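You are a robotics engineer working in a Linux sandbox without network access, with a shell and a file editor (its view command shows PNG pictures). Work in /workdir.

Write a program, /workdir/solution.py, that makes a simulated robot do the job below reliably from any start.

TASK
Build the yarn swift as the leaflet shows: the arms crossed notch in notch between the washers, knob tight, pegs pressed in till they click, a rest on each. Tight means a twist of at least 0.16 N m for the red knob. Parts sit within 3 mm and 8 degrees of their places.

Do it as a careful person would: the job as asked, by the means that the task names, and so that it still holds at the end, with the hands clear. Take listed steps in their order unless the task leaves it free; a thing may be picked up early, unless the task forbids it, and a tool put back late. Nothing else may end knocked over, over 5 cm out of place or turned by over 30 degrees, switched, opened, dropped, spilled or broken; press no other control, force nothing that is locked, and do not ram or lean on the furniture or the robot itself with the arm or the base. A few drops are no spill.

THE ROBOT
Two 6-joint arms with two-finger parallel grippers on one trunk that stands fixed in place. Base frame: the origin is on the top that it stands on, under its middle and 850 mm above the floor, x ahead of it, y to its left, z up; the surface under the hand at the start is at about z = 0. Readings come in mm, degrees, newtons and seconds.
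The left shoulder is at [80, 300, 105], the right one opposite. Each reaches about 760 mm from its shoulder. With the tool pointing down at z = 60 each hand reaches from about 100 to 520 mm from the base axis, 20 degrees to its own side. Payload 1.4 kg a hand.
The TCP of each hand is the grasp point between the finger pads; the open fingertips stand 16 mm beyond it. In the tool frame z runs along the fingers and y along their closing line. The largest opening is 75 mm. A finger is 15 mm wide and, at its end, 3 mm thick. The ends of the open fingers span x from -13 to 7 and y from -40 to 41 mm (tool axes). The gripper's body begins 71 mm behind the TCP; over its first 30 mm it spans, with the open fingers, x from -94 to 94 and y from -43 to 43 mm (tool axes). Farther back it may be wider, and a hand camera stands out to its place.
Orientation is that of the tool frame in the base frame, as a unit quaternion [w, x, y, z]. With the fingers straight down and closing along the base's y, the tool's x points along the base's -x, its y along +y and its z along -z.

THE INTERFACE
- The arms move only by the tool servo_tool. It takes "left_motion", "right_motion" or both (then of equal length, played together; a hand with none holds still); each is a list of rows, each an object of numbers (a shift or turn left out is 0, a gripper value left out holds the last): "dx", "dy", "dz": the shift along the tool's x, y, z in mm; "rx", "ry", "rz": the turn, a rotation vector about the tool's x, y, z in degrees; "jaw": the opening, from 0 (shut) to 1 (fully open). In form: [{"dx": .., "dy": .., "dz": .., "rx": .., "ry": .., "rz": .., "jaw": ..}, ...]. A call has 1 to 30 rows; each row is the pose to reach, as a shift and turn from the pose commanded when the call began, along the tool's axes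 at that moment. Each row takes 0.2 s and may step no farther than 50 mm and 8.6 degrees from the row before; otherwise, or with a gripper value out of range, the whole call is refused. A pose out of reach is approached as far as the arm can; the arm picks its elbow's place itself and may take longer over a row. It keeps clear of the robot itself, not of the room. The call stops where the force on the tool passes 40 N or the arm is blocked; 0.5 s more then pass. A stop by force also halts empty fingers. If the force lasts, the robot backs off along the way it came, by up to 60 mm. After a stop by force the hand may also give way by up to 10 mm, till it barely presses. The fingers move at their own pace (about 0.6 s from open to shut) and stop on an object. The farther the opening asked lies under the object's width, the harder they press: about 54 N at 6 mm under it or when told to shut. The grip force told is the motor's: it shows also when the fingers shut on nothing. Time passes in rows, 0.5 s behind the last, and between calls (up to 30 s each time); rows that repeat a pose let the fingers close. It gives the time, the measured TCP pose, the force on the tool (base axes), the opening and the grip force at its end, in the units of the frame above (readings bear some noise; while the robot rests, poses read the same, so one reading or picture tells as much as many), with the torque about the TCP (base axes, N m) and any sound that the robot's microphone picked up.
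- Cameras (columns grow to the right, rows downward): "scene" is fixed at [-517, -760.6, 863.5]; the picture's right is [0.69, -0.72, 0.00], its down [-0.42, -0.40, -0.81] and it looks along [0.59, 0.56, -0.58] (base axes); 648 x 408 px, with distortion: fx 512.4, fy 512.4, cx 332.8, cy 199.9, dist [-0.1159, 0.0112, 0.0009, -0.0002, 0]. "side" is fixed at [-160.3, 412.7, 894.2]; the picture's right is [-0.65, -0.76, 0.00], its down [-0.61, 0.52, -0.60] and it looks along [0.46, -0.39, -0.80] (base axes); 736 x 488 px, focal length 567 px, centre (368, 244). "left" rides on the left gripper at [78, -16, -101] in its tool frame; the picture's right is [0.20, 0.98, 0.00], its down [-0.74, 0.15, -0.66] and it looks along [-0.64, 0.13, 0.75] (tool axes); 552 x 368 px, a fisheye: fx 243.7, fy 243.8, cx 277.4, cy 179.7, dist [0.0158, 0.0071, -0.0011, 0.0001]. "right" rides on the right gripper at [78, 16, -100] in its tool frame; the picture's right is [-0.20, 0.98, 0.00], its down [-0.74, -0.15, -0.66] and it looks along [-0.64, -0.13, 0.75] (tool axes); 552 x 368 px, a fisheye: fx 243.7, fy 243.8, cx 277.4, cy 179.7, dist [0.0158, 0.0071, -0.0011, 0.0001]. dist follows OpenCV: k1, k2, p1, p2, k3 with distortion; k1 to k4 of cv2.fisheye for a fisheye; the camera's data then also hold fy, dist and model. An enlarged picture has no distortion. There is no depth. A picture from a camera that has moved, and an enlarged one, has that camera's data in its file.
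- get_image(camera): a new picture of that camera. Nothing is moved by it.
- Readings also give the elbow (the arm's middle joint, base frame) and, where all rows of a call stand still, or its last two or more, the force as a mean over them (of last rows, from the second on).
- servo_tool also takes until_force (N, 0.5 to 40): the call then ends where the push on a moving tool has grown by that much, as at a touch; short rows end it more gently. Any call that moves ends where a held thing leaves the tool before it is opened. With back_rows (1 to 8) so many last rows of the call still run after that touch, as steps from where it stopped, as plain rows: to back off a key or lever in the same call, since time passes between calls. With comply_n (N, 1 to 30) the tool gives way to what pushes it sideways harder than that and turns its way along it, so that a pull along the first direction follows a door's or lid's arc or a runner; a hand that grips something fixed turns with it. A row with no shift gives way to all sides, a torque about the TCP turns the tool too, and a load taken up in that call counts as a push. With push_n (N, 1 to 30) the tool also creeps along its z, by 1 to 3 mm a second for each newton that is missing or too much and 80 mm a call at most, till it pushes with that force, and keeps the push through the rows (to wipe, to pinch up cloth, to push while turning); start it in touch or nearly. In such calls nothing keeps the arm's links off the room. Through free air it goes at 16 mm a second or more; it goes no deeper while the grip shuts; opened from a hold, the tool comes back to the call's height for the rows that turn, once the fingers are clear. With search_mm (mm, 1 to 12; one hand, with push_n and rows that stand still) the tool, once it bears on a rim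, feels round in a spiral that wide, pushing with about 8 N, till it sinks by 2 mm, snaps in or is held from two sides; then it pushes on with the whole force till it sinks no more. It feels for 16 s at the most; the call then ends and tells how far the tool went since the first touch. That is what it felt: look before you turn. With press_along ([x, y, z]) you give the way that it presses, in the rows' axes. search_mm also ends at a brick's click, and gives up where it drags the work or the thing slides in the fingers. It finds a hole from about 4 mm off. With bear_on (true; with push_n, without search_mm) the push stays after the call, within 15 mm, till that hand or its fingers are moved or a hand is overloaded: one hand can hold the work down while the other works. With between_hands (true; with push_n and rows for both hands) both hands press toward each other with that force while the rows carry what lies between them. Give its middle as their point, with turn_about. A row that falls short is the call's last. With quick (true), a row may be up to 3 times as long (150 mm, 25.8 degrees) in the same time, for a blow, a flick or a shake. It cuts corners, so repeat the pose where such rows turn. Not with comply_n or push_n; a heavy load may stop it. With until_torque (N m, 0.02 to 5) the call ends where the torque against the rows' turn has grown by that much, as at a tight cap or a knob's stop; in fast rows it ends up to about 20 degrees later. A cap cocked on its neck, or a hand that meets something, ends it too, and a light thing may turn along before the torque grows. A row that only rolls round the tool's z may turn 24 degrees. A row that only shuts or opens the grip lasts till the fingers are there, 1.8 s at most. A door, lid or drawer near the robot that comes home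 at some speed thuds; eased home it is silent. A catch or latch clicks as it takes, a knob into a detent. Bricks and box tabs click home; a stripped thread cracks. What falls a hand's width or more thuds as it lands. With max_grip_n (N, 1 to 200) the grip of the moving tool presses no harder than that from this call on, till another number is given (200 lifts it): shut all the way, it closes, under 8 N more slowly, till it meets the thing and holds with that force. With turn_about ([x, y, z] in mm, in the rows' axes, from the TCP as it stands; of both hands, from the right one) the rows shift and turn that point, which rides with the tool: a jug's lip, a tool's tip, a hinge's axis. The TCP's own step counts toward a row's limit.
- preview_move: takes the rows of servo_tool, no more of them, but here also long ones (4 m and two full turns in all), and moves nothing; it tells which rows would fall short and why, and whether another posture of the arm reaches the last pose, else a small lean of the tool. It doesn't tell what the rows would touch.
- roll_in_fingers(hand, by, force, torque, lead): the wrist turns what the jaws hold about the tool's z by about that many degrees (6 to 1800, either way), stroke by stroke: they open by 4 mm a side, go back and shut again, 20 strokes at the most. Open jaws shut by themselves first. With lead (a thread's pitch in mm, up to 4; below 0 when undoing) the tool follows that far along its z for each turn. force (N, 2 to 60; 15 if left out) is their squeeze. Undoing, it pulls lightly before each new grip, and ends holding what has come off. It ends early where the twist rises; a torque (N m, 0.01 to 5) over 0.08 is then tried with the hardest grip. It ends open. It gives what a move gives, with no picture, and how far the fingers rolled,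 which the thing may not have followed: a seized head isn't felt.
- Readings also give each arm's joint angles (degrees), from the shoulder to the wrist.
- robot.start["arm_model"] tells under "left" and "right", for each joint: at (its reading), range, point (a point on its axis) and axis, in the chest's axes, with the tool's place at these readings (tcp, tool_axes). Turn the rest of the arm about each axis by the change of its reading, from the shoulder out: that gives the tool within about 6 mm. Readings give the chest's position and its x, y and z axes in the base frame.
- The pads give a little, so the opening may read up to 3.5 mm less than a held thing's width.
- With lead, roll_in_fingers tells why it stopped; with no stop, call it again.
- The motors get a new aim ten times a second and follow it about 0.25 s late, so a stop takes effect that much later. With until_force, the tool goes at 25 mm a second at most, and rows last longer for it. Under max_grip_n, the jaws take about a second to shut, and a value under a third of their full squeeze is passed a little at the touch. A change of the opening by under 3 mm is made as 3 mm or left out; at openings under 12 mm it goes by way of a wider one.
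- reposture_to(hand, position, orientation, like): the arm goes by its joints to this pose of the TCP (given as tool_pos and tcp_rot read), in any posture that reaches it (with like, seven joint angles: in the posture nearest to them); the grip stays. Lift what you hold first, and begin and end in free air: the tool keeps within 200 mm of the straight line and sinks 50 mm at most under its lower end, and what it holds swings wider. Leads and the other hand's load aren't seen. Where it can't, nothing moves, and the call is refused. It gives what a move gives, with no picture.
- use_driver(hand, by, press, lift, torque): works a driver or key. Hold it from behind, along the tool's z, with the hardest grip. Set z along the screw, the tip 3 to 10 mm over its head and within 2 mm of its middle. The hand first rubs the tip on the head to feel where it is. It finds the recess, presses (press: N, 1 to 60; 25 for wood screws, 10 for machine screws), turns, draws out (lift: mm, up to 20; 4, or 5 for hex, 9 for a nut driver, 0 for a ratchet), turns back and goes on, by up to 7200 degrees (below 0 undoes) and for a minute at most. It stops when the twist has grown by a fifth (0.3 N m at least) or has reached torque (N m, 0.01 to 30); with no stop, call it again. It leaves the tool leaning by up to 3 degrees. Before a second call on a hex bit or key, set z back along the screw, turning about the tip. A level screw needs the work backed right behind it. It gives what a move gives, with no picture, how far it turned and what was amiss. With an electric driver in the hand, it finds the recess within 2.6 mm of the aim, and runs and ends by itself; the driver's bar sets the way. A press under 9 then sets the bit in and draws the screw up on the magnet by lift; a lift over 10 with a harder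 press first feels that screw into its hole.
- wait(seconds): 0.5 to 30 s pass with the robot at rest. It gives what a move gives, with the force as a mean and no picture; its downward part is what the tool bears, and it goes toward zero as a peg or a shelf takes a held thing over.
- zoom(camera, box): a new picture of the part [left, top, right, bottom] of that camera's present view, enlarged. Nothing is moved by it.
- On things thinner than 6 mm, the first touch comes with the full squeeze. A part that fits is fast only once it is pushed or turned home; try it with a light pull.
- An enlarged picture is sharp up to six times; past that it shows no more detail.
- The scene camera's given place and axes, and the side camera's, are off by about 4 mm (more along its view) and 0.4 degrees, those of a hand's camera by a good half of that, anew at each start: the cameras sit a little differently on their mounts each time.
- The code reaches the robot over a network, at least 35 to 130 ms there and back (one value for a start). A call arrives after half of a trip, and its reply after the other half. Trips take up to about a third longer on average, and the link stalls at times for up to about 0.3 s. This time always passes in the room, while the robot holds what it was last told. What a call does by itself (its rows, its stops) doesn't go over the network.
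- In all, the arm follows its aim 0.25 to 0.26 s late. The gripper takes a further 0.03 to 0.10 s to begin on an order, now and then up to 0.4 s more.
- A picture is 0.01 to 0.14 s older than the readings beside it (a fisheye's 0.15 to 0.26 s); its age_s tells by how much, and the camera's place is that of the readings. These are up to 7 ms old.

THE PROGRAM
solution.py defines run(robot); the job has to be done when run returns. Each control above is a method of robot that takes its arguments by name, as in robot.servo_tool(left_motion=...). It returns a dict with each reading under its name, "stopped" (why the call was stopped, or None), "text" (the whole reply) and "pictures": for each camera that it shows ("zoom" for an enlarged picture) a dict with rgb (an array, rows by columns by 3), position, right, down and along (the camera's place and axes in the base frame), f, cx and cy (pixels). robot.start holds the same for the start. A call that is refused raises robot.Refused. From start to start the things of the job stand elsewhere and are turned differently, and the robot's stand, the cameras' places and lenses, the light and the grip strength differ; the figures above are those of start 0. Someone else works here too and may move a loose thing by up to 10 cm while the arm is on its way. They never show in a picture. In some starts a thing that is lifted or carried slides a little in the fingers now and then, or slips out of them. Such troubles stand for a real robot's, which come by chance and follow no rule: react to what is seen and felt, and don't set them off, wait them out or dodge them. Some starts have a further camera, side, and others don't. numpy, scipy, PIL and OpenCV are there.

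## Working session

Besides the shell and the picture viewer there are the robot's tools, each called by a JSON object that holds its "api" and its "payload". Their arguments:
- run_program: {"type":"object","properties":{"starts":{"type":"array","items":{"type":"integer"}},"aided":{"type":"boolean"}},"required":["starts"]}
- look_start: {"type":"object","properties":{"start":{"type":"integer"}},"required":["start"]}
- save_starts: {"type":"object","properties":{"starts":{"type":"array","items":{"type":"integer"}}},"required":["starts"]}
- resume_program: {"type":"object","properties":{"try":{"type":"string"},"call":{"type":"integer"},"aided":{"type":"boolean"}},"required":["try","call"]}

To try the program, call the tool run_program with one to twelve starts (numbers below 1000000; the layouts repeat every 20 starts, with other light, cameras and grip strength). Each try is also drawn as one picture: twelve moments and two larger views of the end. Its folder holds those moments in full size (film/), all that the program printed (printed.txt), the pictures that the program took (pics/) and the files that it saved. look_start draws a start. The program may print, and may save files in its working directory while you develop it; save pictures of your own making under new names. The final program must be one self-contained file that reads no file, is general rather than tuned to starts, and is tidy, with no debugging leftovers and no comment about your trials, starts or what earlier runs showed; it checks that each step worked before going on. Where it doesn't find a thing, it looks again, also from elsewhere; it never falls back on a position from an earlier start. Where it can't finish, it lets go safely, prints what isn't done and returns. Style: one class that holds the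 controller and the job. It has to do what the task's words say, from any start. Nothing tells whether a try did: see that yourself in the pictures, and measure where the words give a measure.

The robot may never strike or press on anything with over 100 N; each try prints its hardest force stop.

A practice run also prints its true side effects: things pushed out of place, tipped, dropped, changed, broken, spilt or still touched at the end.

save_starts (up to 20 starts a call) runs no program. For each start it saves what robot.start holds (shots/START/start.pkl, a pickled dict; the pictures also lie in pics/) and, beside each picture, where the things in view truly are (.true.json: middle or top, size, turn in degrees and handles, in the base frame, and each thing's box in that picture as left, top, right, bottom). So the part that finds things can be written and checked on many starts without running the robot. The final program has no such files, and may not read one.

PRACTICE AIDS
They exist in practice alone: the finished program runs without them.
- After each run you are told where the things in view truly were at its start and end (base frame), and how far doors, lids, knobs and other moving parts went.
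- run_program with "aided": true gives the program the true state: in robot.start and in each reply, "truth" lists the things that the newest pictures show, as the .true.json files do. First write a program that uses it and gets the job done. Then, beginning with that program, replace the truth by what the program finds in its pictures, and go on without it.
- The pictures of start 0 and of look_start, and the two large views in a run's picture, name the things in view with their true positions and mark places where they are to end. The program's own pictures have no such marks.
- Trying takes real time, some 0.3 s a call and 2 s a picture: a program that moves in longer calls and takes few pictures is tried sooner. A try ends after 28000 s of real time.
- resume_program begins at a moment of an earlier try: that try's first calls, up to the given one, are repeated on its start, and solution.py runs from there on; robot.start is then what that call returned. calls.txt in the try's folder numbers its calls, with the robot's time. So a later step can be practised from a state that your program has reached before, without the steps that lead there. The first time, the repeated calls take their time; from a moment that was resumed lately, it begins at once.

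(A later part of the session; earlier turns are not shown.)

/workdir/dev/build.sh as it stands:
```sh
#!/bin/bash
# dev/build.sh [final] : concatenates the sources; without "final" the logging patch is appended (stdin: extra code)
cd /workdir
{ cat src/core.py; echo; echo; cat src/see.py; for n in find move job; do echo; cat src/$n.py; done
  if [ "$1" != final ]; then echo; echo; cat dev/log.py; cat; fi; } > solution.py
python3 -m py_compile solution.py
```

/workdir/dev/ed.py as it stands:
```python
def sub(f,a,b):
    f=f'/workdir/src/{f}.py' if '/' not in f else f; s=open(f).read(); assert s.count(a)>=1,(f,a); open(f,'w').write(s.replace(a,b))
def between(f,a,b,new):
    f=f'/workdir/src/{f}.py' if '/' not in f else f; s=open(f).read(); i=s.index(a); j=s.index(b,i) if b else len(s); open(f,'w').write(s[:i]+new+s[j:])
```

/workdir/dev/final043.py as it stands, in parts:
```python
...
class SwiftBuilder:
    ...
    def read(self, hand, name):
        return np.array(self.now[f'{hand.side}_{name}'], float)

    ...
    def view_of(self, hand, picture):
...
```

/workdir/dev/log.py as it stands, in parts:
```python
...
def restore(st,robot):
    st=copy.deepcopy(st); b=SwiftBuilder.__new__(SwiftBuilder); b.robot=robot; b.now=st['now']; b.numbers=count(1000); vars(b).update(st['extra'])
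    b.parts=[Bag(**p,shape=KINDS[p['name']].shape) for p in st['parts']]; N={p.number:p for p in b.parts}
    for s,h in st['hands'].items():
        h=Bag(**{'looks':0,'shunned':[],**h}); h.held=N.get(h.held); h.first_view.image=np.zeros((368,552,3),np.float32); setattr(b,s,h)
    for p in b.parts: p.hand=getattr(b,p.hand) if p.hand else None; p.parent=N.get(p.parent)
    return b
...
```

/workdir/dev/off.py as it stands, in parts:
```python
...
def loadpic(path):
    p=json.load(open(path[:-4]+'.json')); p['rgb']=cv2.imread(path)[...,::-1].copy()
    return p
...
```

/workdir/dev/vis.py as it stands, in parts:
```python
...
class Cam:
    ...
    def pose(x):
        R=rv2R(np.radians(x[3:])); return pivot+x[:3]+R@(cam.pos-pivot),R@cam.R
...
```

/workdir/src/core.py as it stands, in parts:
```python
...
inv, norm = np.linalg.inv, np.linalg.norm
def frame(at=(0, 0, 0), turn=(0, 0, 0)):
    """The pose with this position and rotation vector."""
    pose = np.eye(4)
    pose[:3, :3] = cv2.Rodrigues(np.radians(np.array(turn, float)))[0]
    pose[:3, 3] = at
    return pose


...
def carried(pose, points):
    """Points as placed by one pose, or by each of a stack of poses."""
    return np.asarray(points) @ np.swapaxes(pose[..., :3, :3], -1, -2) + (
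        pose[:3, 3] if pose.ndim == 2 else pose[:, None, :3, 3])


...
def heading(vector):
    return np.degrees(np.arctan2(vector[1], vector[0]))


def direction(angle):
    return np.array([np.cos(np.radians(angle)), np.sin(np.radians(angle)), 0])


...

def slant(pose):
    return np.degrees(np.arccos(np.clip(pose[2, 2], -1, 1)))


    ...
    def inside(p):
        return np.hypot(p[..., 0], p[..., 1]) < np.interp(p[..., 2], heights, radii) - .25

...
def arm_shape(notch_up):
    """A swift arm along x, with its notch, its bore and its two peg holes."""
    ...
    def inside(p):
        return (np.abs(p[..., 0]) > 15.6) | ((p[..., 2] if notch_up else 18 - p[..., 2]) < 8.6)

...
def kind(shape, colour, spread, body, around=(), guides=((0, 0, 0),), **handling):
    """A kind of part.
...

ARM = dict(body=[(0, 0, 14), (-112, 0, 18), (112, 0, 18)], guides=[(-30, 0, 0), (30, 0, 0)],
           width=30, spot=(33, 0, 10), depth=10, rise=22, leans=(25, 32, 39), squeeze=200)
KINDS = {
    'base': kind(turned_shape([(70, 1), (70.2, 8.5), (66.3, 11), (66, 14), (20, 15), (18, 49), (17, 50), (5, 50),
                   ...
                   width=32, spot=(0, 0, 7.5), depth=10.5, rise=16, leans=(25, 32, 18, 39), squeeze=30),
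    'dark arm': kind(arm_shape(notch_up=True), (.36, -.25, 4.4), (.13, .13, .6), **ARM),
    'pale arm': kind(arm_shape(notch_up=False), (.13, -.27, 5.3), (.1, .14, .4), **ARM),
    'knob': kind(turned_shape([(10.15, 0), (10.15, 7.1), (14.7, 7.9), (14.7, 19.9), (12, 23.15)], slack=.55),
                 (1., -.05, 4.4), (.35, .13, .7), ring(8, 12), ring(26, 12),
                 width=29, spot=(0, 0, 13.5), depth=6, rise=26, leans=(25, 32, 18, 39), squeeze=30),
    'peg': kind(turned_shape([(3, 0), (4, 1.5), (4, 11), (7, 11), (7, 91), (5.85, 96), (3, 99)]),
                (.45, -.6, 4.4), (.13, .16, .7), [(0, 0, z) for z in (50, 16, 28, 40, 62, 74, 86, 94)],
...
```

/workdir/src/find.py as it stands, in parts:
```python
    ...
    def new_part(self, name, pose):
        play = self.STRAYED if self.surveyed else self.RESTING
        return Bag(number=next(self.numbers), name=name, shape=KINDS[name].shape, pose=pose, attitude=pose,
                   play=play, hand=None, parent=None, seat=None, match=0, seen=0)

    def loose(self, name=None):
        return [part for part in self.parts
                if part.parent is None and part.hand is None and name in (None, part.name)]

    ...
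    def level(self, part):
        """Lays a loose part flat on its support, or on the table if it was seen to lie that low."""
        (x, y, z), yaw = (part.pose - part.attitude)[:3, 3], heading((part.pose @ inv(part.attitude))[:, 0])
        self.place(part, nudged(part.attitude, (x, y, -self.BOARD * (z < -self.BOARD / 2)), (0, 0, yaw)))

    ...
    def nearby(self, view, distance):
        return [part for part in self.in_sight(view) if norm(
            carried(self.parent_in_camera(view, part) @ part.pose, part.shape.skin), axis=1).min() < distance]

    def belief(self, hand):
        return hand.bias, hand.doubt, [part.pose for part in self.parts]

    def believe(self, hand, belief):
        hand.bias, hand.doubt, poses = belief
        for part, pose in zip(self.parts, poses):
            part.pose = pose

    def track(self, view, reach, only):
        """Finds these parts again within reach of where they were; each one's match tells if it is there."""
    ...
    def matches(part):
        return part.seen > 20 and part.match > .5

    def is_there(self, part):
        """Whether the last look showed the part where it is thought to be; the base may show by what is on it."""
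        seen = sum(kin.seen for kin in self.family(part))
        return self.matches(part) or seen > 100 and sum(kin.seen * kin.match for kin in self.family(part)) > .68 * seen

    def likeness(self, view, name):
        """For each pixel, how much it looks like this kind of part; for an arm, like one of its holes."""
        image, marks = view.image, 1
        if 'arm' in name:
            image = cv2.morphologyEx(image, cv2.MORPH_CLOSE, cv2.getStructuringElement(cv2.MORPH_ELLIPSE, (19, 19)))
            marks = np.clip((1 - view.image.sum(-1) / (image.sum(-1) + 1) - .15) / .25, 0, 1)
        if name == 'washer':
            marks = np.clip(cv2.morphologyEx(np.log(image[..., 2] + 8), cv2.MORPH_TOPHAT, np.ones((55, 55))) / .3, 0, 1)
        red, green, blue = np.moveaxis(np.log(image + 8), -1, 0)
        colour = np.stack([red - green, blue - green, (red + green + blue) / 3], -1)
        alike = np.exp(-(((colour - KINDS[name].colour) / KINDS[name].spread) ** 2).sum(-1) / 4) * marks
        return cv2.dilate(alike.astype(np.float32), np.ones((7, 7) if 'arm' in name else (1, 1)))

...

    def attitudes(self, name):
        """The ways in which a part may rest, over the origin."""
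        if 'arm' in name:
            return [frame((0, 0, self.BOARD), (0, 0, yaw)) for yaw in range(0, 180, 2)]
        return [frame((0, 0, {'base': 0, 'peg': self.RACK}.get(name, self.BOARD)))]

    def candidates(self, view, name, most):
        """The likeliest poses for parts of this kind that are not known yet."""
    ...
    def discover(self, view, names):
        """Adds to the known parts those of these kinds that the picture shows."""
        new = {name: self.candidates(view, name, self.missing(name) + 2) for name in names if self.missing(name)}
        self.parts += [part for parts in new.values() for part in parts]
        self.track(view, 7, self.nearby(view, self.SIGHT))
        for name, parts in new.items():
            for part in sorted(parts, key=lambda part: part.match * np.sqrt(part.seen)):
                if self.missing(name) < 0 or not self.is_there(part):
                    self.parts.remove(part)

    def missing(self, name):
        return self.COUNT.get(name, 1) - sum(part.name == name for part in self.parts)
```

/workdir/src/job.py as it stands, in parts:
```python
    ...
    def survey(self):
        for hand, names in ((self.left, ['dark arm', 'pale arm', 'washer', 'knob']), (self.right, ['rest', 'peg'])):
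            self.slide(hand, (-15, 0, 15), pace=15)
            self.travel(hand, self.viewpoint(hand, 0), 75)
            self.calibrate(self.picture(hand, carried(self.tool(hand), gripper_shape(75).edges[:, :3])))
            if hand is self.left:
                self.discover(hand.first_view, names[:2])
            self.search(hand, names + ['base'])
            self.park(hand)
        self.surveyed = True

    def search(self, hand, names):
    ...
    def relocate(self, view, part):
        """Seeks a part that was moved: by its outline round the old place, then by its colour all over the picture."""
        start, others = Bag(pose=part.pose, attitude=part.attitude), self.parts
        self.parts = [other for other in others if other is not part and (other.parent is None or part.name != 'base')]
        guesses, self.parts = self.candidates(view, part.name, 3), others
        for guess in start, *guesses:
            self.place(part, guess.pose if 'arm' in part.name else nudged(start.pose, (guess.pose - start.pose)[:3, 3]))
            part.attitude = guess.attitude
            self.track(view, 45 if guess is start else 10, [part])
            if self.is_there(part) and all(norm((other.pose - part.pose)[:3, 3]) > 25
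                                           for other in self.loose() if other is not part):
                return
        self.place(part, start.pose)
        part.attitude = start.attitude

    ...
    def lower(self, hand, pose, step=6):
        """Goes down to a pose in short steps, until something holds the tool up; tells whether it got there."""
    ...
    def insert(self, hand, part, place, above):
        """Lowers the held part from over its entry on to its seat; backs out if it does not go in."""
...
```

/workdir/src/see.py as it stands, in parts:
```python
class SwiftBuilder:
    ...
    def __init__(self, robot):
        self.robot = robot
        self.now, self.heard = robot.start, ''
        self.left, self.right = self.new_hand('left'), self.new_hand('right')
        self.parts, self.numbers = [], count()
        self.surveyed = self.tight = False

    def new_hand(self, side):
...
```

```bash
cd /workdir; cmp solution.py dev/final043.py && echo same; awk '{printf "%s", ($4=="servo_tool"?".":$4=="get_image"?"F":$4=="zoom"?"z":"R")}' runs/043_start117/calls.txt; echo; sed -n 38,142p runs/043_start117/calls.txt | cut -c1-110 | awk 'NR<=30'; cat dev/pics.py
```

```text
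same
..z.F..z.F.F..z.z.....F..z.z..................z..F.F...z.....R......F.F.F.F.F.F.F..F.....z.F..F.F.F.F.F.F.F..F..F.F.F.F.F.F.F..F.F.F.F.F.F.F.
38 77.2 s servo_tool
39 78.5 s servo_tool
40 79.9 s servo_tool
41 81.3 s servo_tool
42 82.7 s servo_tool
43 84.1 s servo_tool
44 85.5 s servo_tool
45 92.1 s servo_tool
46 95.5 s servo_tool
47 95.6 s zoom
48 97.5 s servo_tool
49 99.9 s servo_tool
50 100.0 s get_image
51 104.5 s servo_tool
52 104.6 s get_image
53 107.8 s servo_tool
54 110.9 s servo_tool
55 113.9 s servo_tool
56 114.0 s zoom
57 116.7 s servo_tool
58 118.0 s servo_tool
59 119.6 s servo_tool
60 121.0 s servo_tool
61 123.4 s servo_tool
62 124.2 s reposture_to
63 125.1 s servo_tool
64 129.0 s servo_tool
65 134.6 s servo_tool
66 137.0 s servo_tool
67 138.4 s servo_tool
# dev/pics.py run from to : montage of the pictures taken by calls from..to
import sys,glob,os,cv2,numpy as np
d=glob.glob(f'/workdir/runs/{sys.argv[1]}')[0]; a,b=int(sys.argv[2]),int(sys.argv[3]); S=int(sys.argv[4]) if len(sys.argv)>4 else 368
C=[l.split() for l in open(d+'/calls.txt')]; C=[c for c in C if c[-1] in('get_image','zoom')]
P=sorted(glob.glob(d+'/pics/*.png'),key=lambda p:int(os.path.basename(p).split('_')[0]))[-len(C):]
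ims=[]
for c,p in zip(C,P):
    if a<=int(c[0])<=b:
        im=cv2.imread(p); k=min(S*1.3/im.shape[1],S/im.shape[0]); im=cv2.resize(im,None,fx=k,fy=k,interpolation=cv2.INTER_AREA)
        o=np.zeros((S,int(S*1.3)+1,3),np.uint8); o[:im.shape[0],:im.shape[1]]=im; cv2.putText(o,c[0],(5,20),0,.7,(255,255,0),2); ims.append(o)
n=3 if S>300 else 4
while len(ims)%n: ims.append(ims[0]*0)
os.makedirs('/tmp/v',exist_ok=True); cv2.imwrite('/tmp/v/m.png',np.vstack([np.hstack(ims[i:i+n]) for i in range(0,len(ims),n)]))
```

View /workdir/runs/043_start117/film.png

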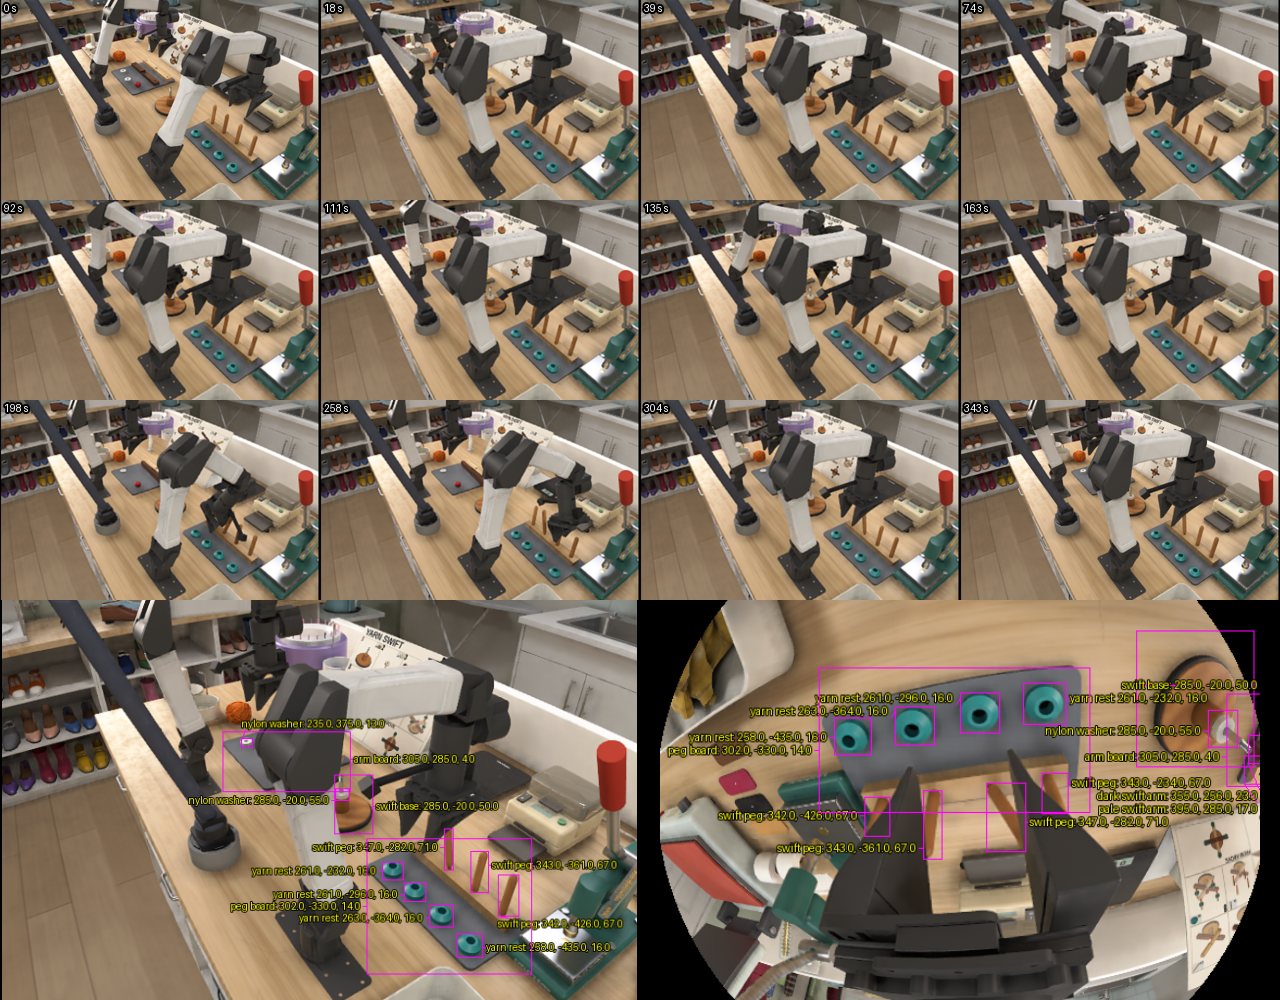

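```bash
cd /workdir && sed -n 56,100p runs/043_start117/calls.txt | awk '{printf "%s:%s:%s ", $1,$2,substr($4,1,3)}'; python3 dev/pics.py 043_start117 52 96 290
```

```text
56:114.0:zoo 57:116.7:ser 58:118.0:ser 59:119.6:ser 60:121.0:ser 61:123.4:ser 62:124.2:rep 63:125.1:ser 64:129.0:ser 65:134.6:ser 66:137.0:ser 67:138.4:ser 68:143.6:ser 69:143.7:get 70:148.2:ser 71:148.3:get 72:153.2:ser 73:153.3:get 74:158.0:ser 75:158.1:get 76:162.9:ser 77:163.0:get 78:169.6:ser 79:169.7:get 80:175.2:ser 81:175.2:get 82:179.7:ser 83:186.4:ser 84:186.4:get 85:192.2:ser 86:195.2:ser 87:198.2:ser 88:201.1:ser 89:204.1:ser 90:204.2:zoo 91:206.2:ser 92:206.3:get 93:215.9:ser 94:217.3:ser 95:217.4:get 96:222.0:ser 97:222.1:get 98:227.3:ser 99:227.4:get 100:232.2:ser 
```

View /tmp/v/m.png

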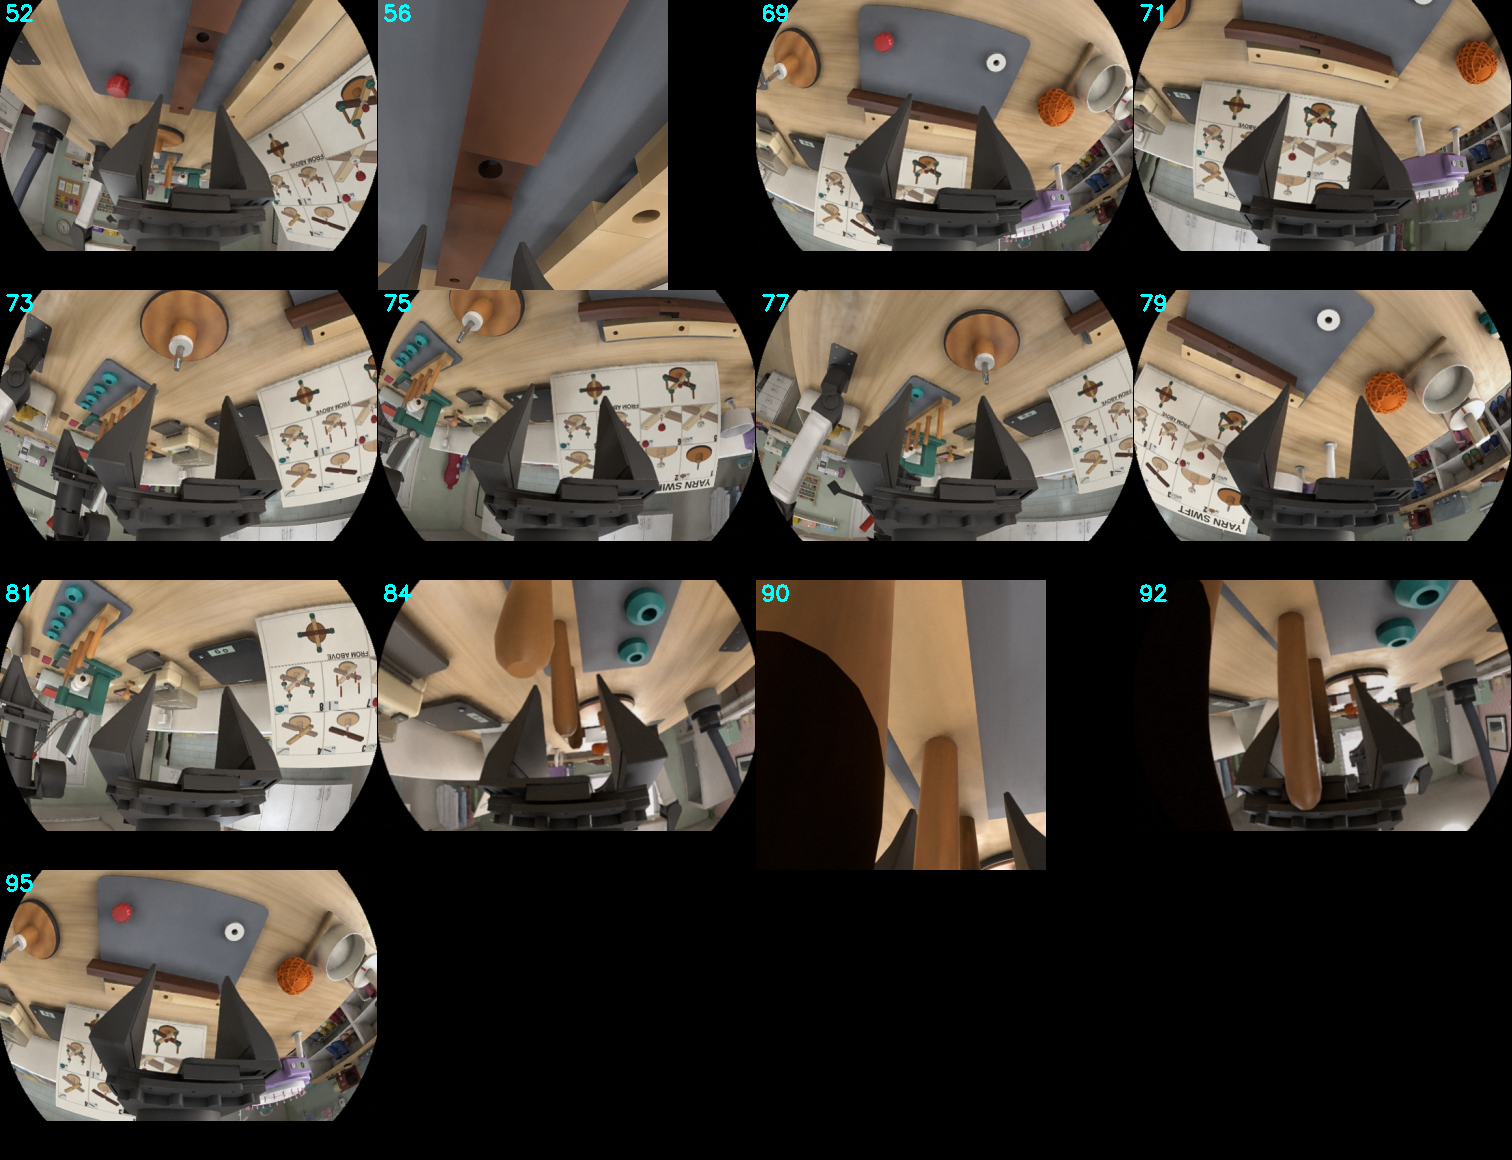

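```bash
cd /workdir
echo 'STOP[0]=2' | dev/build.sh; cat dev/off.py; cat dev/resume.sh
```

```text
# offline harness
import sys,pickle,os,json
os.chdir('/workdir'); sys.path.insert(0,'dev')
from mont import mont
exec(open('src/core.py').read()); exec(''.join(open(f'src/{n}.py').read()+'\n' for n in ('see','find','move','job') if os.path.exists(f'src/{n}.py')))
SHAPES={k:v.shape for k,v in KINDS.items()}
np.set_printoptions(precision=2,suppress=True,linewidth=170)
NAMES={'swift base':'base','nylon washer':'washer','dark swift arm':'dark arm','pale swift arm':'pale arm','red knob':'knob','swift peg':'peg','yarn rest':'rest'}
def builder(st):
    return SwiftBuilder(Bag(start=pickle.load(open(f'shots/{st}/start.pkl','rb'))))
def true_parts(T,play=(.4,.4,.3,.2,.2,.4)):
    return [Bag(name=NAMES[o['name']],shape=SHAPES[NAMES[o['name']]],pose=frame([*o['centre'][:2],o['foot_top_z'][0]],(0,0,o['yaw'])),hand=None,play=play) for o in T if o['name'] in NAMES]
def overlay(b,view,parts,sc=2,others=()):
    im=cv2.resize(np.clip(view.image[...,::-1],0,255).astype(np.uint8),None,fx=sc,fy=sc,interpolation=cv2.INTER_CUBIC)
    for p in parts:
        e=b.outline(view,p,[*parts,*others])
        if not len(e): continue
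        u,n=b.traced(view,b.parent_in_camera(view,p)@p.pose,e); m,c=b.nearest_edges(view,u,n,2)
        for (x,y),mm,cc in zip((u+.5)*sc-.5,m,c): cv2.circle(im,(int(round(x)),int(round(y))),1 if sc>1.5 else 0,(0,255,0) if abs(mm)<1 and cc>.2 else (0,0,255),-1)
    return im
def loadpic(path):
    p=json.load(open(path[:-4]+'.json')); p['rgb']=cv2.imread(path)[...,::-1].copy()
    return p
def refine(items,name,prof,fixed={},rounds=6,bore=0,spans=(2,1.5,1,.7,.5,.5),sig=.7):
    """items: (builder,view,part,bias,mount) ; regress profile corners"""
    prof=np.array(prof,float); p0=prof.copy()
    for it in range(rounds):
        sh=turned_shape([tuple(x) for x in prof],bore); A=[[] for _ in prof]
        for b,v,p,bias,mount in items:
            h=v.hand; h.bias=bias; h.mount=mount; h.doubt=np.eye(9)*1e-6; p.shape=sh; b.fit(v,[p],spans=spans if it==0 else spans[-3:])
            e=b.outline(v,p); pl=b.parent_in_camera(v,p)@p.pose; u,n=b.traced(v,pl,e); r=np.hypot(e[:,0],e[:,1])
            dr=((b.project(v,carried(pl,e[:,:3]+.1*np.c_[e[:,:2]/r[:,None],0*r]))-u)*n).sum(1)*10; dz=((b.project(v,carried(pl,e[:,:3]+[0,0,.1]))-u)*n).sum(1)*10
            s=np.median(np.hypot(dr,dz)); m,c=b.nearest_edges(v,u,n,max(1.5,s*(1.2 if it<3 else .7)))
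            for i,(ri,zi) in enumerate(prof):
                k=(np.abs(r-ri)<1e-6)&(np.abs(e[:,2]-zi)<1e-6); A[i].append(np.c_[dr[k]/s,dz[k]/s,m[k]/s,c[k]*min(s,3)**2,c[k]>.2])
        out=[]
        for i in range(len(prof)):
            a=np.vstack(A[i]); x=np.zeros(2)
            if len(a)<5: out.append('-'); continue
            for _ in range(8):
                w=a[:,3]/(1+((a[:,2]-a[:,:2]@x)/.25)**2); x=np.linalg.solve(a[:,:2].T*w@a[:,:2]+np.eye(2)*5/sig**2,a[:,:2].T*w@a[:,2]-(prof[i]-p0[i])*5/sig**2)
            prof[i]+=x; out.append('%d/%.2f/%.2f'%(len(a),a[:,4].mean(),np.median(np.abs(a[:,2]-a[:,:2]@x)[a[:,4]>0]) if a[:,4].any() else -1))
        for (i,j),val in fixed.items(): prof[i,j]=val
        prof[:,1]=np.maximum.accumulate(prof[:,1])
    print(name,[tuple(float(y) for y in np.round(x,2)) for x in prof],out,'match',np.mean([it[2].match for it in items]).round(2))
    return prof
_l=open('dev/log.py').read(); exec(_l[_l.index('def state('):_l.index('def wrap(')]); import copy,glob
def replay(run,n):
    """builder, view and truth just before picture n of a try is tracked"""
    d=glob.glob(f'runs/{run}*/log.pkl')[0]; V=pickle.load(open(d,'rb'))['views']; i=[v['n'] for v in V].index(n); e=V[i]
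    P=sorted(glob.glob(d[:-7]+'pics/*.png'),key=lambda p:int(os.path.basename(p).split('_')[0]))[-len(V):]
    b=restore(e['state'],None); h=getattr(b,e['side']); d=h.doubt
    v=b.view_of(h,loadpic(P[i])); h.doubt=d
    return b,v,e['truth']
def shown(run,ns,out='/tmp/v/m.png',cols=3,reach=None):
    ims=[]
    for n in ns:
        b,v,T=replay(run,n); b.track(v,reach or (4 if v.fisheye is None else 10),b.nearby(v,260)); im=overlay(b,v,[p for p in b.in_sight(v) if p.seen],1,b.in_sight(v))
        c=np.zeros((552,552,3),np.uint8); c[:im.shape[0]]=im; cv2.putText(c,str(n),(5,20),0,.7,(255,255,0),2); ims.append(c)
    while len(ims)%cols: ims.append(ims[0]*0)
    cv2.imwrite(out,np.vstack([np.hstack(ims[i:i+cols]) for i in range(0,len(ims),cols)]))
#!/bin/bash
# dev/resume.sh stop run_start:step ... : builds solution.py for resuming at those steps; prints the call numbers
cd /workdir
python3 - "$@" <<'P' | dev/build.sh
import sys,pickle,zlib,base64
from types import SimpleNamespace
R=[]
for a in sys.argv[2:]:
    run,k=a.split(':'); k=int(k); n,step,st=pickle.load(open(f'runs/{run}/log.pkl','rb'))['saved'][k]
    R.append((k,n,st)); print(run,'call',n,step,file=sys.stderr)
print('RESUME[0]=%r'%base64.b64encode(zlib.compress(pickle.dumps(R))))
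print('STOP[0]=%s'%sys.argv[1])
P
```

{"api": "run_program", "payload": {"starts": [117], "aided": true}}

```text
start 117: the program ran to its end; ended at 166 s after 86 calls; force stops 0; side effects: none; picture: runs/044_start117/film.png
truly, at the start (base frame, mm): swift base middle [285.0, -20.0, 50.0], turned 0.0 degrees; dark swift arm middle [320.0, 285.0, 17.0], turned -90.0 degrees; nylon washer middle [235.0, 375.0, 13.0], turned -90.0 degrees; yarn rest middle [265.0, -226.0, 16.0], turned -90.0 degrees; yarn rest middle [265.0, -290.0, 16.0], turned -90.0 degrees; pale swift arm middle [395.0, 285.0, 17.0], turned -90.0 degrees; nylon washer middle [218.0, 278.0, 13.0], turned -7.0 degrees; yarn rest middle [265.0, -354.0, 16.0], turned -90.0 degrees; yarn rest middle [265.0, -418.0, 16.0], turned -90.0 degrees; swift peg middle [345.0, -226.0, 67.0], turned -90.0 degrees; swift peg middle [345.0, -290.0, 67.0], turned -90.0 degrees; swift peg middle [345.0, -354.0, 67.0], turned -90.0 degrees; swift peg middle [345.0, -418.0, 67.0], turned -90.0 degrees; red knob middle [235.0, 195.0, 20.0], turned -90.0 degrees; peg board middle [305.0, -322.0, 14.0], turned -90.0 degrees; arm board middle [305.0, 285.0, 4.0], turned -90.0 degrees
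truly, at the end (base frame, mm): swift base middle [285.0, -20.0, 50.0], turned 0.0 degrees; dark swift arm middle [285.0, -20.0, 68.0], turned -104.0 degrees; nylon washer middle [235.0, 375.0, 13.0], turned -90.0 degrees; yarn rest middle [265.0, -226.0, 16.0], turned -90.0 degrees; yarn rest middle [265.0, -290.0, 16.0], turned -90.0 degrees; pale swift arm middle [395.0, 285.0, 17.0], turned -90.0 degrees; nylon washer middle [285.0, -20.0, 55.0], turned -89.0 degrees; yarn rest middle [265.0, -354.0, 16.0], turned -90.0 degrees; yarn rest middle [265.0, -418.0, 16.0], turned -90.0 degrees; swift peg middle [345.0, -226.0, 67.0], turned -90.0 degrees; swift peg middle [345.0, -290.0, 67.0], turned -90.0 degrees; swift peg middle [345.0, -354.0, 67.0], turned -90.0 degrees; swift peg middle [345.0, -418.0, 67.0], turned -90.0 degrees; red knob middle [235.0, 195.0, 20.0], turned -90.0 degrees; peg board middle [305.0, -322.0, 14.0], turned -90.0 degrees; eyelet press ram middle [370.0, -530.0, 109.0], slid to -0.0 (shut 0.0, open 22.0)
truly, parts that move: eyelet press ram slides from 0 (shut) to 22 (open) mm: -0 at the start, -0 to -0 on the way, -0 at the end
calls 86 steps 3 real 292
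```

```bash
cd /workdir && cat > dev/side117.py <<'EOF'
exec(open('/workdir/dev/off.py').read())
C=[l.split() for l in open('runs/043_start117/calls.txt')]; C=[int(c[0]) for c in C if c[-1] in('get_image','zoom')]
P=dict(zip(C,sorted(glob.glob('runs/043_start117/pics/*.png'),key=lambda p:int(os.path.basename(p).split('_')[0]))[-len(C):]))
ST=pickle.load(open('runs/044_start117/log.pkl','rb'))['saved'][1][2]
def at(n):
    b=restore(ST,None); b.surveyed=True; b.parts=[p for p in b.parts if p.name!='dark arm']
    h=b.left if 'left' in P[n] else b.right; h.looks=1e9; b.now[h.side+'_width']=60.
    return b,b.view_of(h,loadpic(P[n]))
EOF
cat > /tmp/t.py <<'EOF'
exec(open('/workdir/dev/side117.py').read())
ims=[]
for n in (69,71,79):
    b,v=at(n); a=b.likeness(v,'dark arm')
    ims.append(np.hstack([np.clip(v.image[...,::-1]*1.4,0,255).astype(np.uint8)[:240],np.repeat((a*255).astype(np.uint8)[...,None],3,2)[:240]]))
cv2.imwrite('/tmp/v/m.png',cv2.resize(np.vstack(ims),None,fx=1.3,fy=1.3,interpolation=cv2.INTER_CUBIC))
EOF
python3 /tmp/t.py
```

```text
(no output)
```

View /tmp/v/m.png

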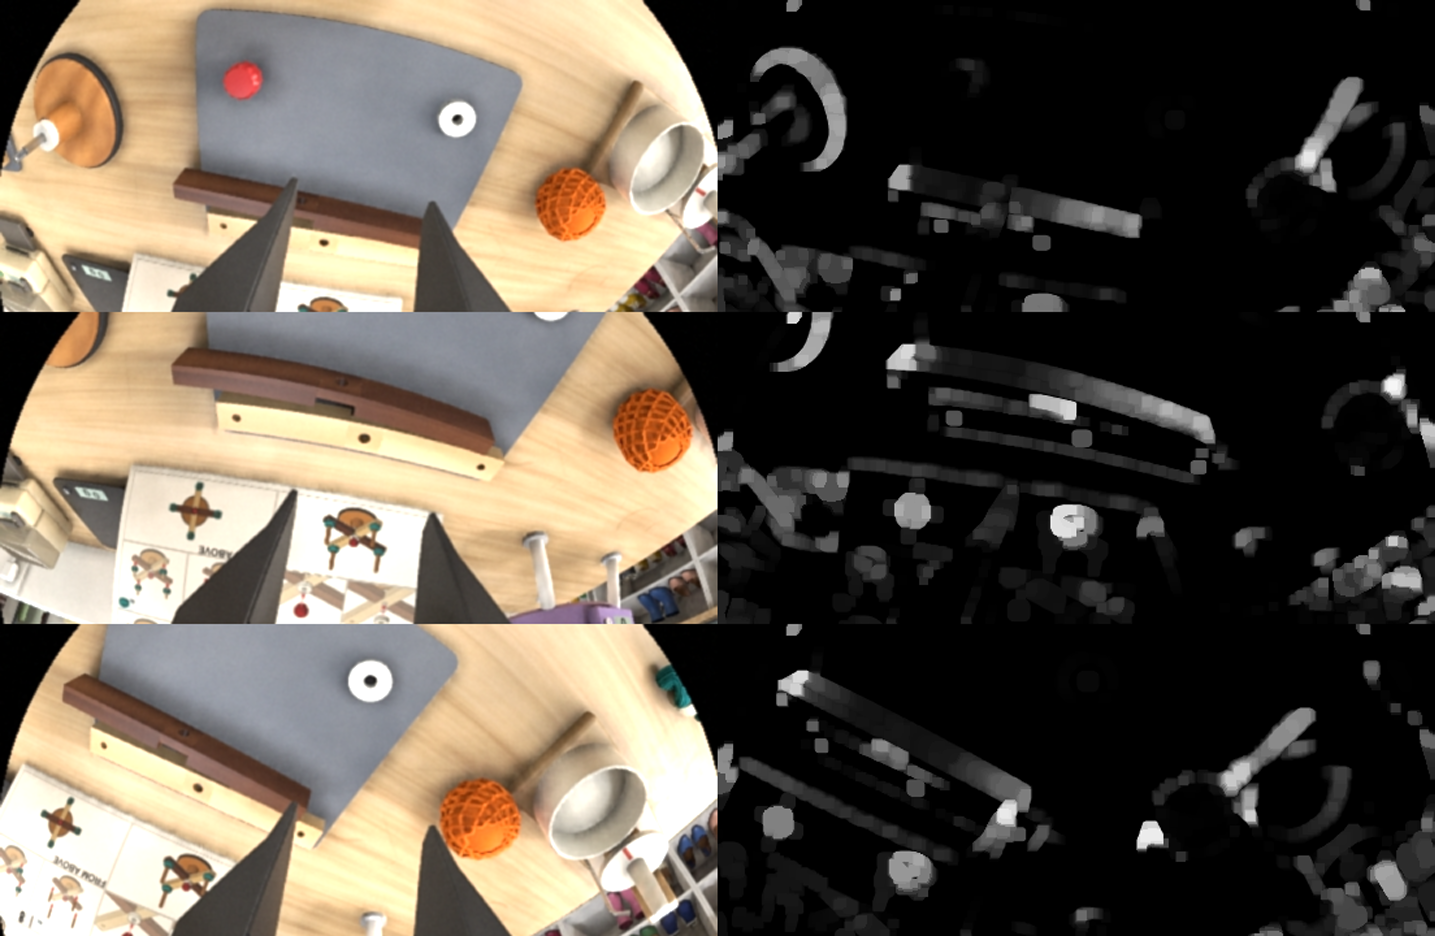

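```bash
cd /workdir && cat > /tmp/e2.py <<'EOF'
def sub(path, a, b):
    s=open(path).read(); assert s.count(a)==1,(path,a,s.count(a)); open(path,'w').write(s.replace(a,b))
sub('src/core.py',"""ARM = dict(body=[(0, 0, 14), (-112, 0, 18), (112, 0, 18)], guides=[(-30, 0, 0), (30, 0, 0)],
           width=30, spot=(33, 0, 10), depth=10, rise=22, leans=(25, 32, 39), squeeze=200)
""","""ARM = dict(guides=[(-30, 0, 0), (30, 0, 0)],
           width=30, spot=(33, 0, 10), depth=10, rise=22, leans=(25, 32, 39), squeeze=200)
""")
sub('src/core.py',"""    'dark arm': kind(arm_shape(notch_up=True), (.36, -.25, 4.4), (.13, .13, .6), **ARM),
    'pale arm': kind(arm_shape(notch_up=False), (.13, -.27, 5.3), (.1, .14, .4), **ARM),
""","""    'dark arm': kind(arm_shape(notch_up=True), (.36, -.25, 4.4), (.13, .13, .6),
                     [(side * x, 0, 10) for x in (25, 60, 95, 122, 126) for side in (-1, 1)],
                     [*product((-100, 0, 100), (-30, 30), (10,)), *product((-141, -136, 136, 141), (0,), (10,))], **ARM),
    'pale arm': kind(arm_shape(notch_up=False), (.13, -.27, 5.3), (.1, .14, .4),
                     [(0, 0, 14), (-112, 0, 18), (112, 0, 18)], **ARM),
""")
sub('src/find.py',"""for an arm, like one of its holes.\"\"\"
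        image, marks = view.image, 1
        if 'arm' in name:
""","""for the pale arm, like one of its holes.\"\"\"
        image, marks = view.image, 1
        if name == 'pale arm':
""")
sub('src/find.py',"np.ones((7, 7) if 'arm' in name else (1, 1))","np.ones((7, 7) if name == 'pale arm' else (1, 1))")
sub('src/find.py',"play = self.STRAYED if self.surveyed else self.RESTING","play = self.STRAYED if self.homes else self.RESTING")
sub('src/see.py',"""        self.parts, self.numbers = [], count()
        self.surveyed = self.tight = False
""","""        self.parts, self.numbers, self.homes, self.tight = [], count(), {}, False
""")
sub('src/job.py',"""        self.surveyed = True
""","""        self.homes = {part.name: part.pose for part in self.parts}
""")
sub('src/find.py',"""    def attitudes(self, name):
""","""    def rolled(self, pose, roll):
        \"\"\"An arm's pose at the place of this one, resting on the board with this roll about its length.\"\"\"
        (x, y, _), height = carried(pose, (0, 0, 9)), np.abs(direction(roll)[:2]) @ (9, 15)
        level = frame((x, y, self.BOARD + height), (0, 0, heading(pose[:, 0])))
        return level @ frame(turn=(roll, 0, 0)) @ frame((0, 0, -9))

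    def find_face(self, view, arm):
        \"\"\"Tries a strayed arm on each of its four faces, and keeps the one that fits the picture best.\"\"\"
        start, tries = self.belief(view.hand), []
        for roll in (0, 90, -90, 180):
            arm.pose = arm.attitude = self.rolled(arm.pose, roll)
            self.track(view, 13, [arm])
            tries.append((arm.match - .03 * bool(roll), arm.attitude, self.belief(view.hand)))
            self.believe(view.hand, start)
        _, arm.attitude, belief = max(tries, key=lambda each: each[0])
        self.believe(view.hand, belief)

    def clashes(self, part, others):
        \"\"\"Whether a part would share its room with one of these.\"\"\"
        def pierces(one, two):
            points = carried(inv(two.pose) @ one.pose, one.shape.skin)
            return two.shape.inside(points[((points > two.shape.low + 4) & (points < two.shape.high - 4)).all(1)]).any()

        return any(pierces(part, other) or pierces(other, part) for other in others if other is not part)

    def attitudes(self, name):
""")
EOF
python3 /tmp/e2.py; sed -i 's/b.surveyed=True;/b.homes={p.name:p.pose for p in b.parts};/' dev/side117.py
cat > /tmp/t.py <<'EOF'
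exec(open('/workdir/dev/side117.py').read())
import time
for n in (69,71,73,75,77,79,81):
    b,v=at(n); t=time.time(); cs=b.candidates(v,'dark arm',3); print(n,'cands',len(cs),'%.1fs'%(time.time()-t))
    for c in cs:
        b.parts.append(c); s=b.belief(v.hand); out=[]; p0=c.pose
        for roll in (0,90,-90,180):
            c.pose=c.attitude=b.rolled(c.pose,roll); b.track(v,13,[c]); out.append('%d:%.2f/%d %s'%(roll,c.match,c.seen,carried(c.pose,(0,0,9)).round())); b.believe(v.hand,s)
        print('  ',p0[:3,3],'%.0f'%heading(p0[:,0]),*out); b.parts.remove(c)
EOF
python3 /tmp/t.py
```

```text
69 cands 3 8.2s
   [354. 255.   8.] 84 0:0.39/376 [354. 255.  17.] 90:0.53/371 [352. 257.  21.] -90:0.42/399 [354. 255.  23.] 180:0.39/343 [354. 255.  17.]
   [336. 381.   8.] 104 0:0.19/391 [336. 381.  17.] 90:0.20/363 [336. 381.  23.] -90:0.22/372 [336. 381.  23.] 180:0.27/362 [336. 381.  17.]
   [237. 498.   8.] 84 0:0.25/491 [237. 498.  17.] 90:0.30/468 [237. 498.  23.] -90:0.29/475 [237. 498.  23.] 180:0.26/462 [237. 498.  17.]
71 cands 3 6.1s
   [360. 267.   8.] 84 0:0.28/423 [360. 267.  17.] 90:0.65/453 [356. 257.  21.] -90:0.42/507 [360. 267.  23.] 180:0.19/445 [360. 267.  17.]
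   [351. 405.   8.] 100 0:0.20/454 [351. 405.  17.] 90:0.23/448 [351. 405.  23.] -90:0.23/488 [351. 405.  23.] 180:0.19/374 [351. 405.  17.]
   [342. 123.   8.] 90 0:0.19/466 [342. 123.  17.] 90:0.17/416 [342. 123.  23.] -90:0.17/455 [342. 123.  23.] 180:0.28/428 [342. 123.  17.]
73 cands 3 6.6s
   [303. 111.   8.] 50 0:0.21/206 [303. 111.  17.] 90:0.15/223 [303. 111.  23.] -90:0.20/276 [303. 111.  23.] 180:0.26/146 [303. 111.  17.]
   [339.  72.   8.] 84 0:0.11/416 [339.  72.  17.] 90:0.14/378 [339.  72.  23.] -90:0.03/430 [339.  72.  23.] 180:0.18/343 [339.  72.  17.]
   [300.  78.   8.] 54 0:0.09/427 [300.  78.  17.] 90:0.12/418 [300.  78.  23.] -90:0.16/447 [300.  78.  23.] 180:0.13/378 [300.  78.  17.]
75 cands 3 6.7s
   [366. 252.   8.] 80 0:0.27/362 [366. 252.  17.] 90:0.69/356 [358. 258.  22.] -90:0.46/395 [366. 252.  23.] 180:0.36/323 [366. 252.  17.]
   [330. 141.   8.] 72 0:0.22/445 [330. 141.  17.] 90:0.22/441 [330. 141.  23.] -90:0.23/491 [330. 141.  23.] 180:0.27/293 [330. 141.  17.]
   [468. 447.   8.] 42 0:0.12/287 [468. 447.  17.] 90:0.00/0 [468. 447.  23.] -90:0.00/0 [468. 447.  23.] 180:0.10/210 [468. 447.  17.]
77 cands 3 7.5s
   [321.  60.   8.] 70 0:0.19/411 [321.  60.  17.] 90:0.09/328 [321.  60.  23.] -90:0.17/392 [321.  60.  23.] 180:0.10/301 [321.  60.  17.]
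   [306.  84.   8.] 54 0:0.08/451 [306.  84.  17.] 90:0.12/406 [306.  84.  23.] -90:0.11/420 [306.  84.  23.] 180:0.11/393 [306.  84.  17.]
   [297. 114.   8.] 34 0:0.08/416 [297. 114.  17.] 90:0.13/376 [297. 114.  23.] -90:0.16/407 [297. 114.  23.] 180:0.18/411 [297. 114.  17.]
79 cands 3 4.6s
   [351. 261.   8.] 84 0:0.21/442 [351. 261.  17.] 90:0.66/433 [350. 256.  21.] -90:0.49/475 [351. 261.  23.] 180:0.27/411 [351. 261.  17.]
   [357. 306.   8.] 76 0:0.18/492 [357. 306.  17.] 90:0.24/424 [357. 306.  23.] -90:0.15/481 [357. 306.  23.] 180:0.28/430 [357. 306.  17.]
   [345. 171.   8.] 94 0:0.22/393 [345. 171.  17.] 90:0.21/353 [345. 171.  23.] -90:0.15/381 [345. 171.  23.] 180:0.14/336 [345. 171.  17.]
81 cands 1 3.4s
   [ 330. -315.    8.] 86 0:0.61/373 [ 338. -299.   27.] 90:0.53/394 [ 332. -325.   18.] -90:0.54/383 [ 332. -324.   19.] 180:0.59/362 [ 338. -299.   27.]
```

```bash
cd /workdir && cat > /tmp/e3.py <<'EOF'
import sys; sys.path.insert(0,'dev')
from ed import between
def sub(path, a, b):
    s=open(path).read(); assert s.count(a)==1,(path,a,s.count(a)); open(path,'w').write(s.replace(a,b))
between('find',"    def clashes(self","    def attitudes(self",'''    def clashes(self, part):
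        """Whether another small part or arm lies where this one is thought to."""
        def covers(one, two):
            here, there = (carried(each.pose, (each.shape.low + each.shape.high) / 2) for each in (one, two))
            point = carried(inv(one.pose), (*there[:2], here[2]))
            return (point > one.shape.low - 6).all() and (point < one.shape.high + 6).all()

        return any(covers(part, other) or covers(other, part)
                   for other in self.loose() if other is not part and 'base' not in (part.name, other.name))

''')
between('find',"        new = {name: self.candidates","    def missing(self",'''        known = self.parts
        new = [part for name in names if self.missing(name)
               for part in self.candidates(view, name, self.missing(name) + 2)]
        self.parts = known + new
        for part in new:
            if self.homes and 'arm' in part.name:
                self.find_face(view, part)
        self.track(view, 7, self.nearby(view, self.SIGHT))
        self.parts = known
        for part in sorted(new, key=lambda part: -part.match * np.sqrt(part.seen)):
            if self.missing(part.name) and self.matches(part) and not self.clashes(part):
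                self.parts.append(part)

''')
sub('src/find.py','''"""Lays a loose part flat on its support, or on the table if it was seen to lie that low."""''','''"""Lays a loose part flat on its usual support, unless it was seen to lie clearly higher or lower."""''')
sub('src/find.py',"(x, y, -self.BOARD * (z < -self.BOARD / 2))","(x, y, z * (abs(z) > 3))")
sub('src/job.py',"""            if self.is_there(part) and all(norm((other.pose - part.pose)[:3, 3]) > 25
                                           for other in self.loose() if other is not part):
""","""            if self.is_there(part) and not self.clashes(part):
""")
sub('src/core.py',"""def slant(pose):
    return np.degrees(np.arccos(np.clip(pose[2, 2], -1, 1)))
""","""def slant(pose):
    return np.degrees(np.arccos(np.clip(pose[2, 2], -1, 1)))
""")
EOF
python3 /tmp/e3.py; grep -n "slant(" src/*.py; cat > /tmp/t.py <<'EOF'
exec(open('/workdir/dev/side117.py').read())
for n in (69,71,75,81):
    b,v=at(n); b.discover(v,['dark arm']); print(n,[(carried(p.pose,(0,0,9)).round(),'%.0f %.0f %.2f'%(heading(p.pose[:,0]),slant(p.pose),p.match)) for p in b.loose('dark arm')])
EOF
python3 /tmp/t.py; nproc; ls shots | tr '\n' ' '; ls shots/3 shots/3/pics
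```

```text
src/core.py:61:def slant(pose):
69 [(array([353., 257.,  23.]), '86 90 0.65')]
71 [(array([357., 256.,  23.]), '85 90 0.89')]
75 []
81 []
2
0 1 10 11 12 13 14 15 16 17 18 19 2 3 4 5 6 7 8 9 shots/3:
pics
start.pkl

shots/3/pics:
000_left.json
000_left.png
000_left.true.json
000_right.json
000_right.png
000_right.true.json
000_scene.json
000_scene.png
000_scene.true.json
000_side.json
000_side.png
000_side.true.json
```

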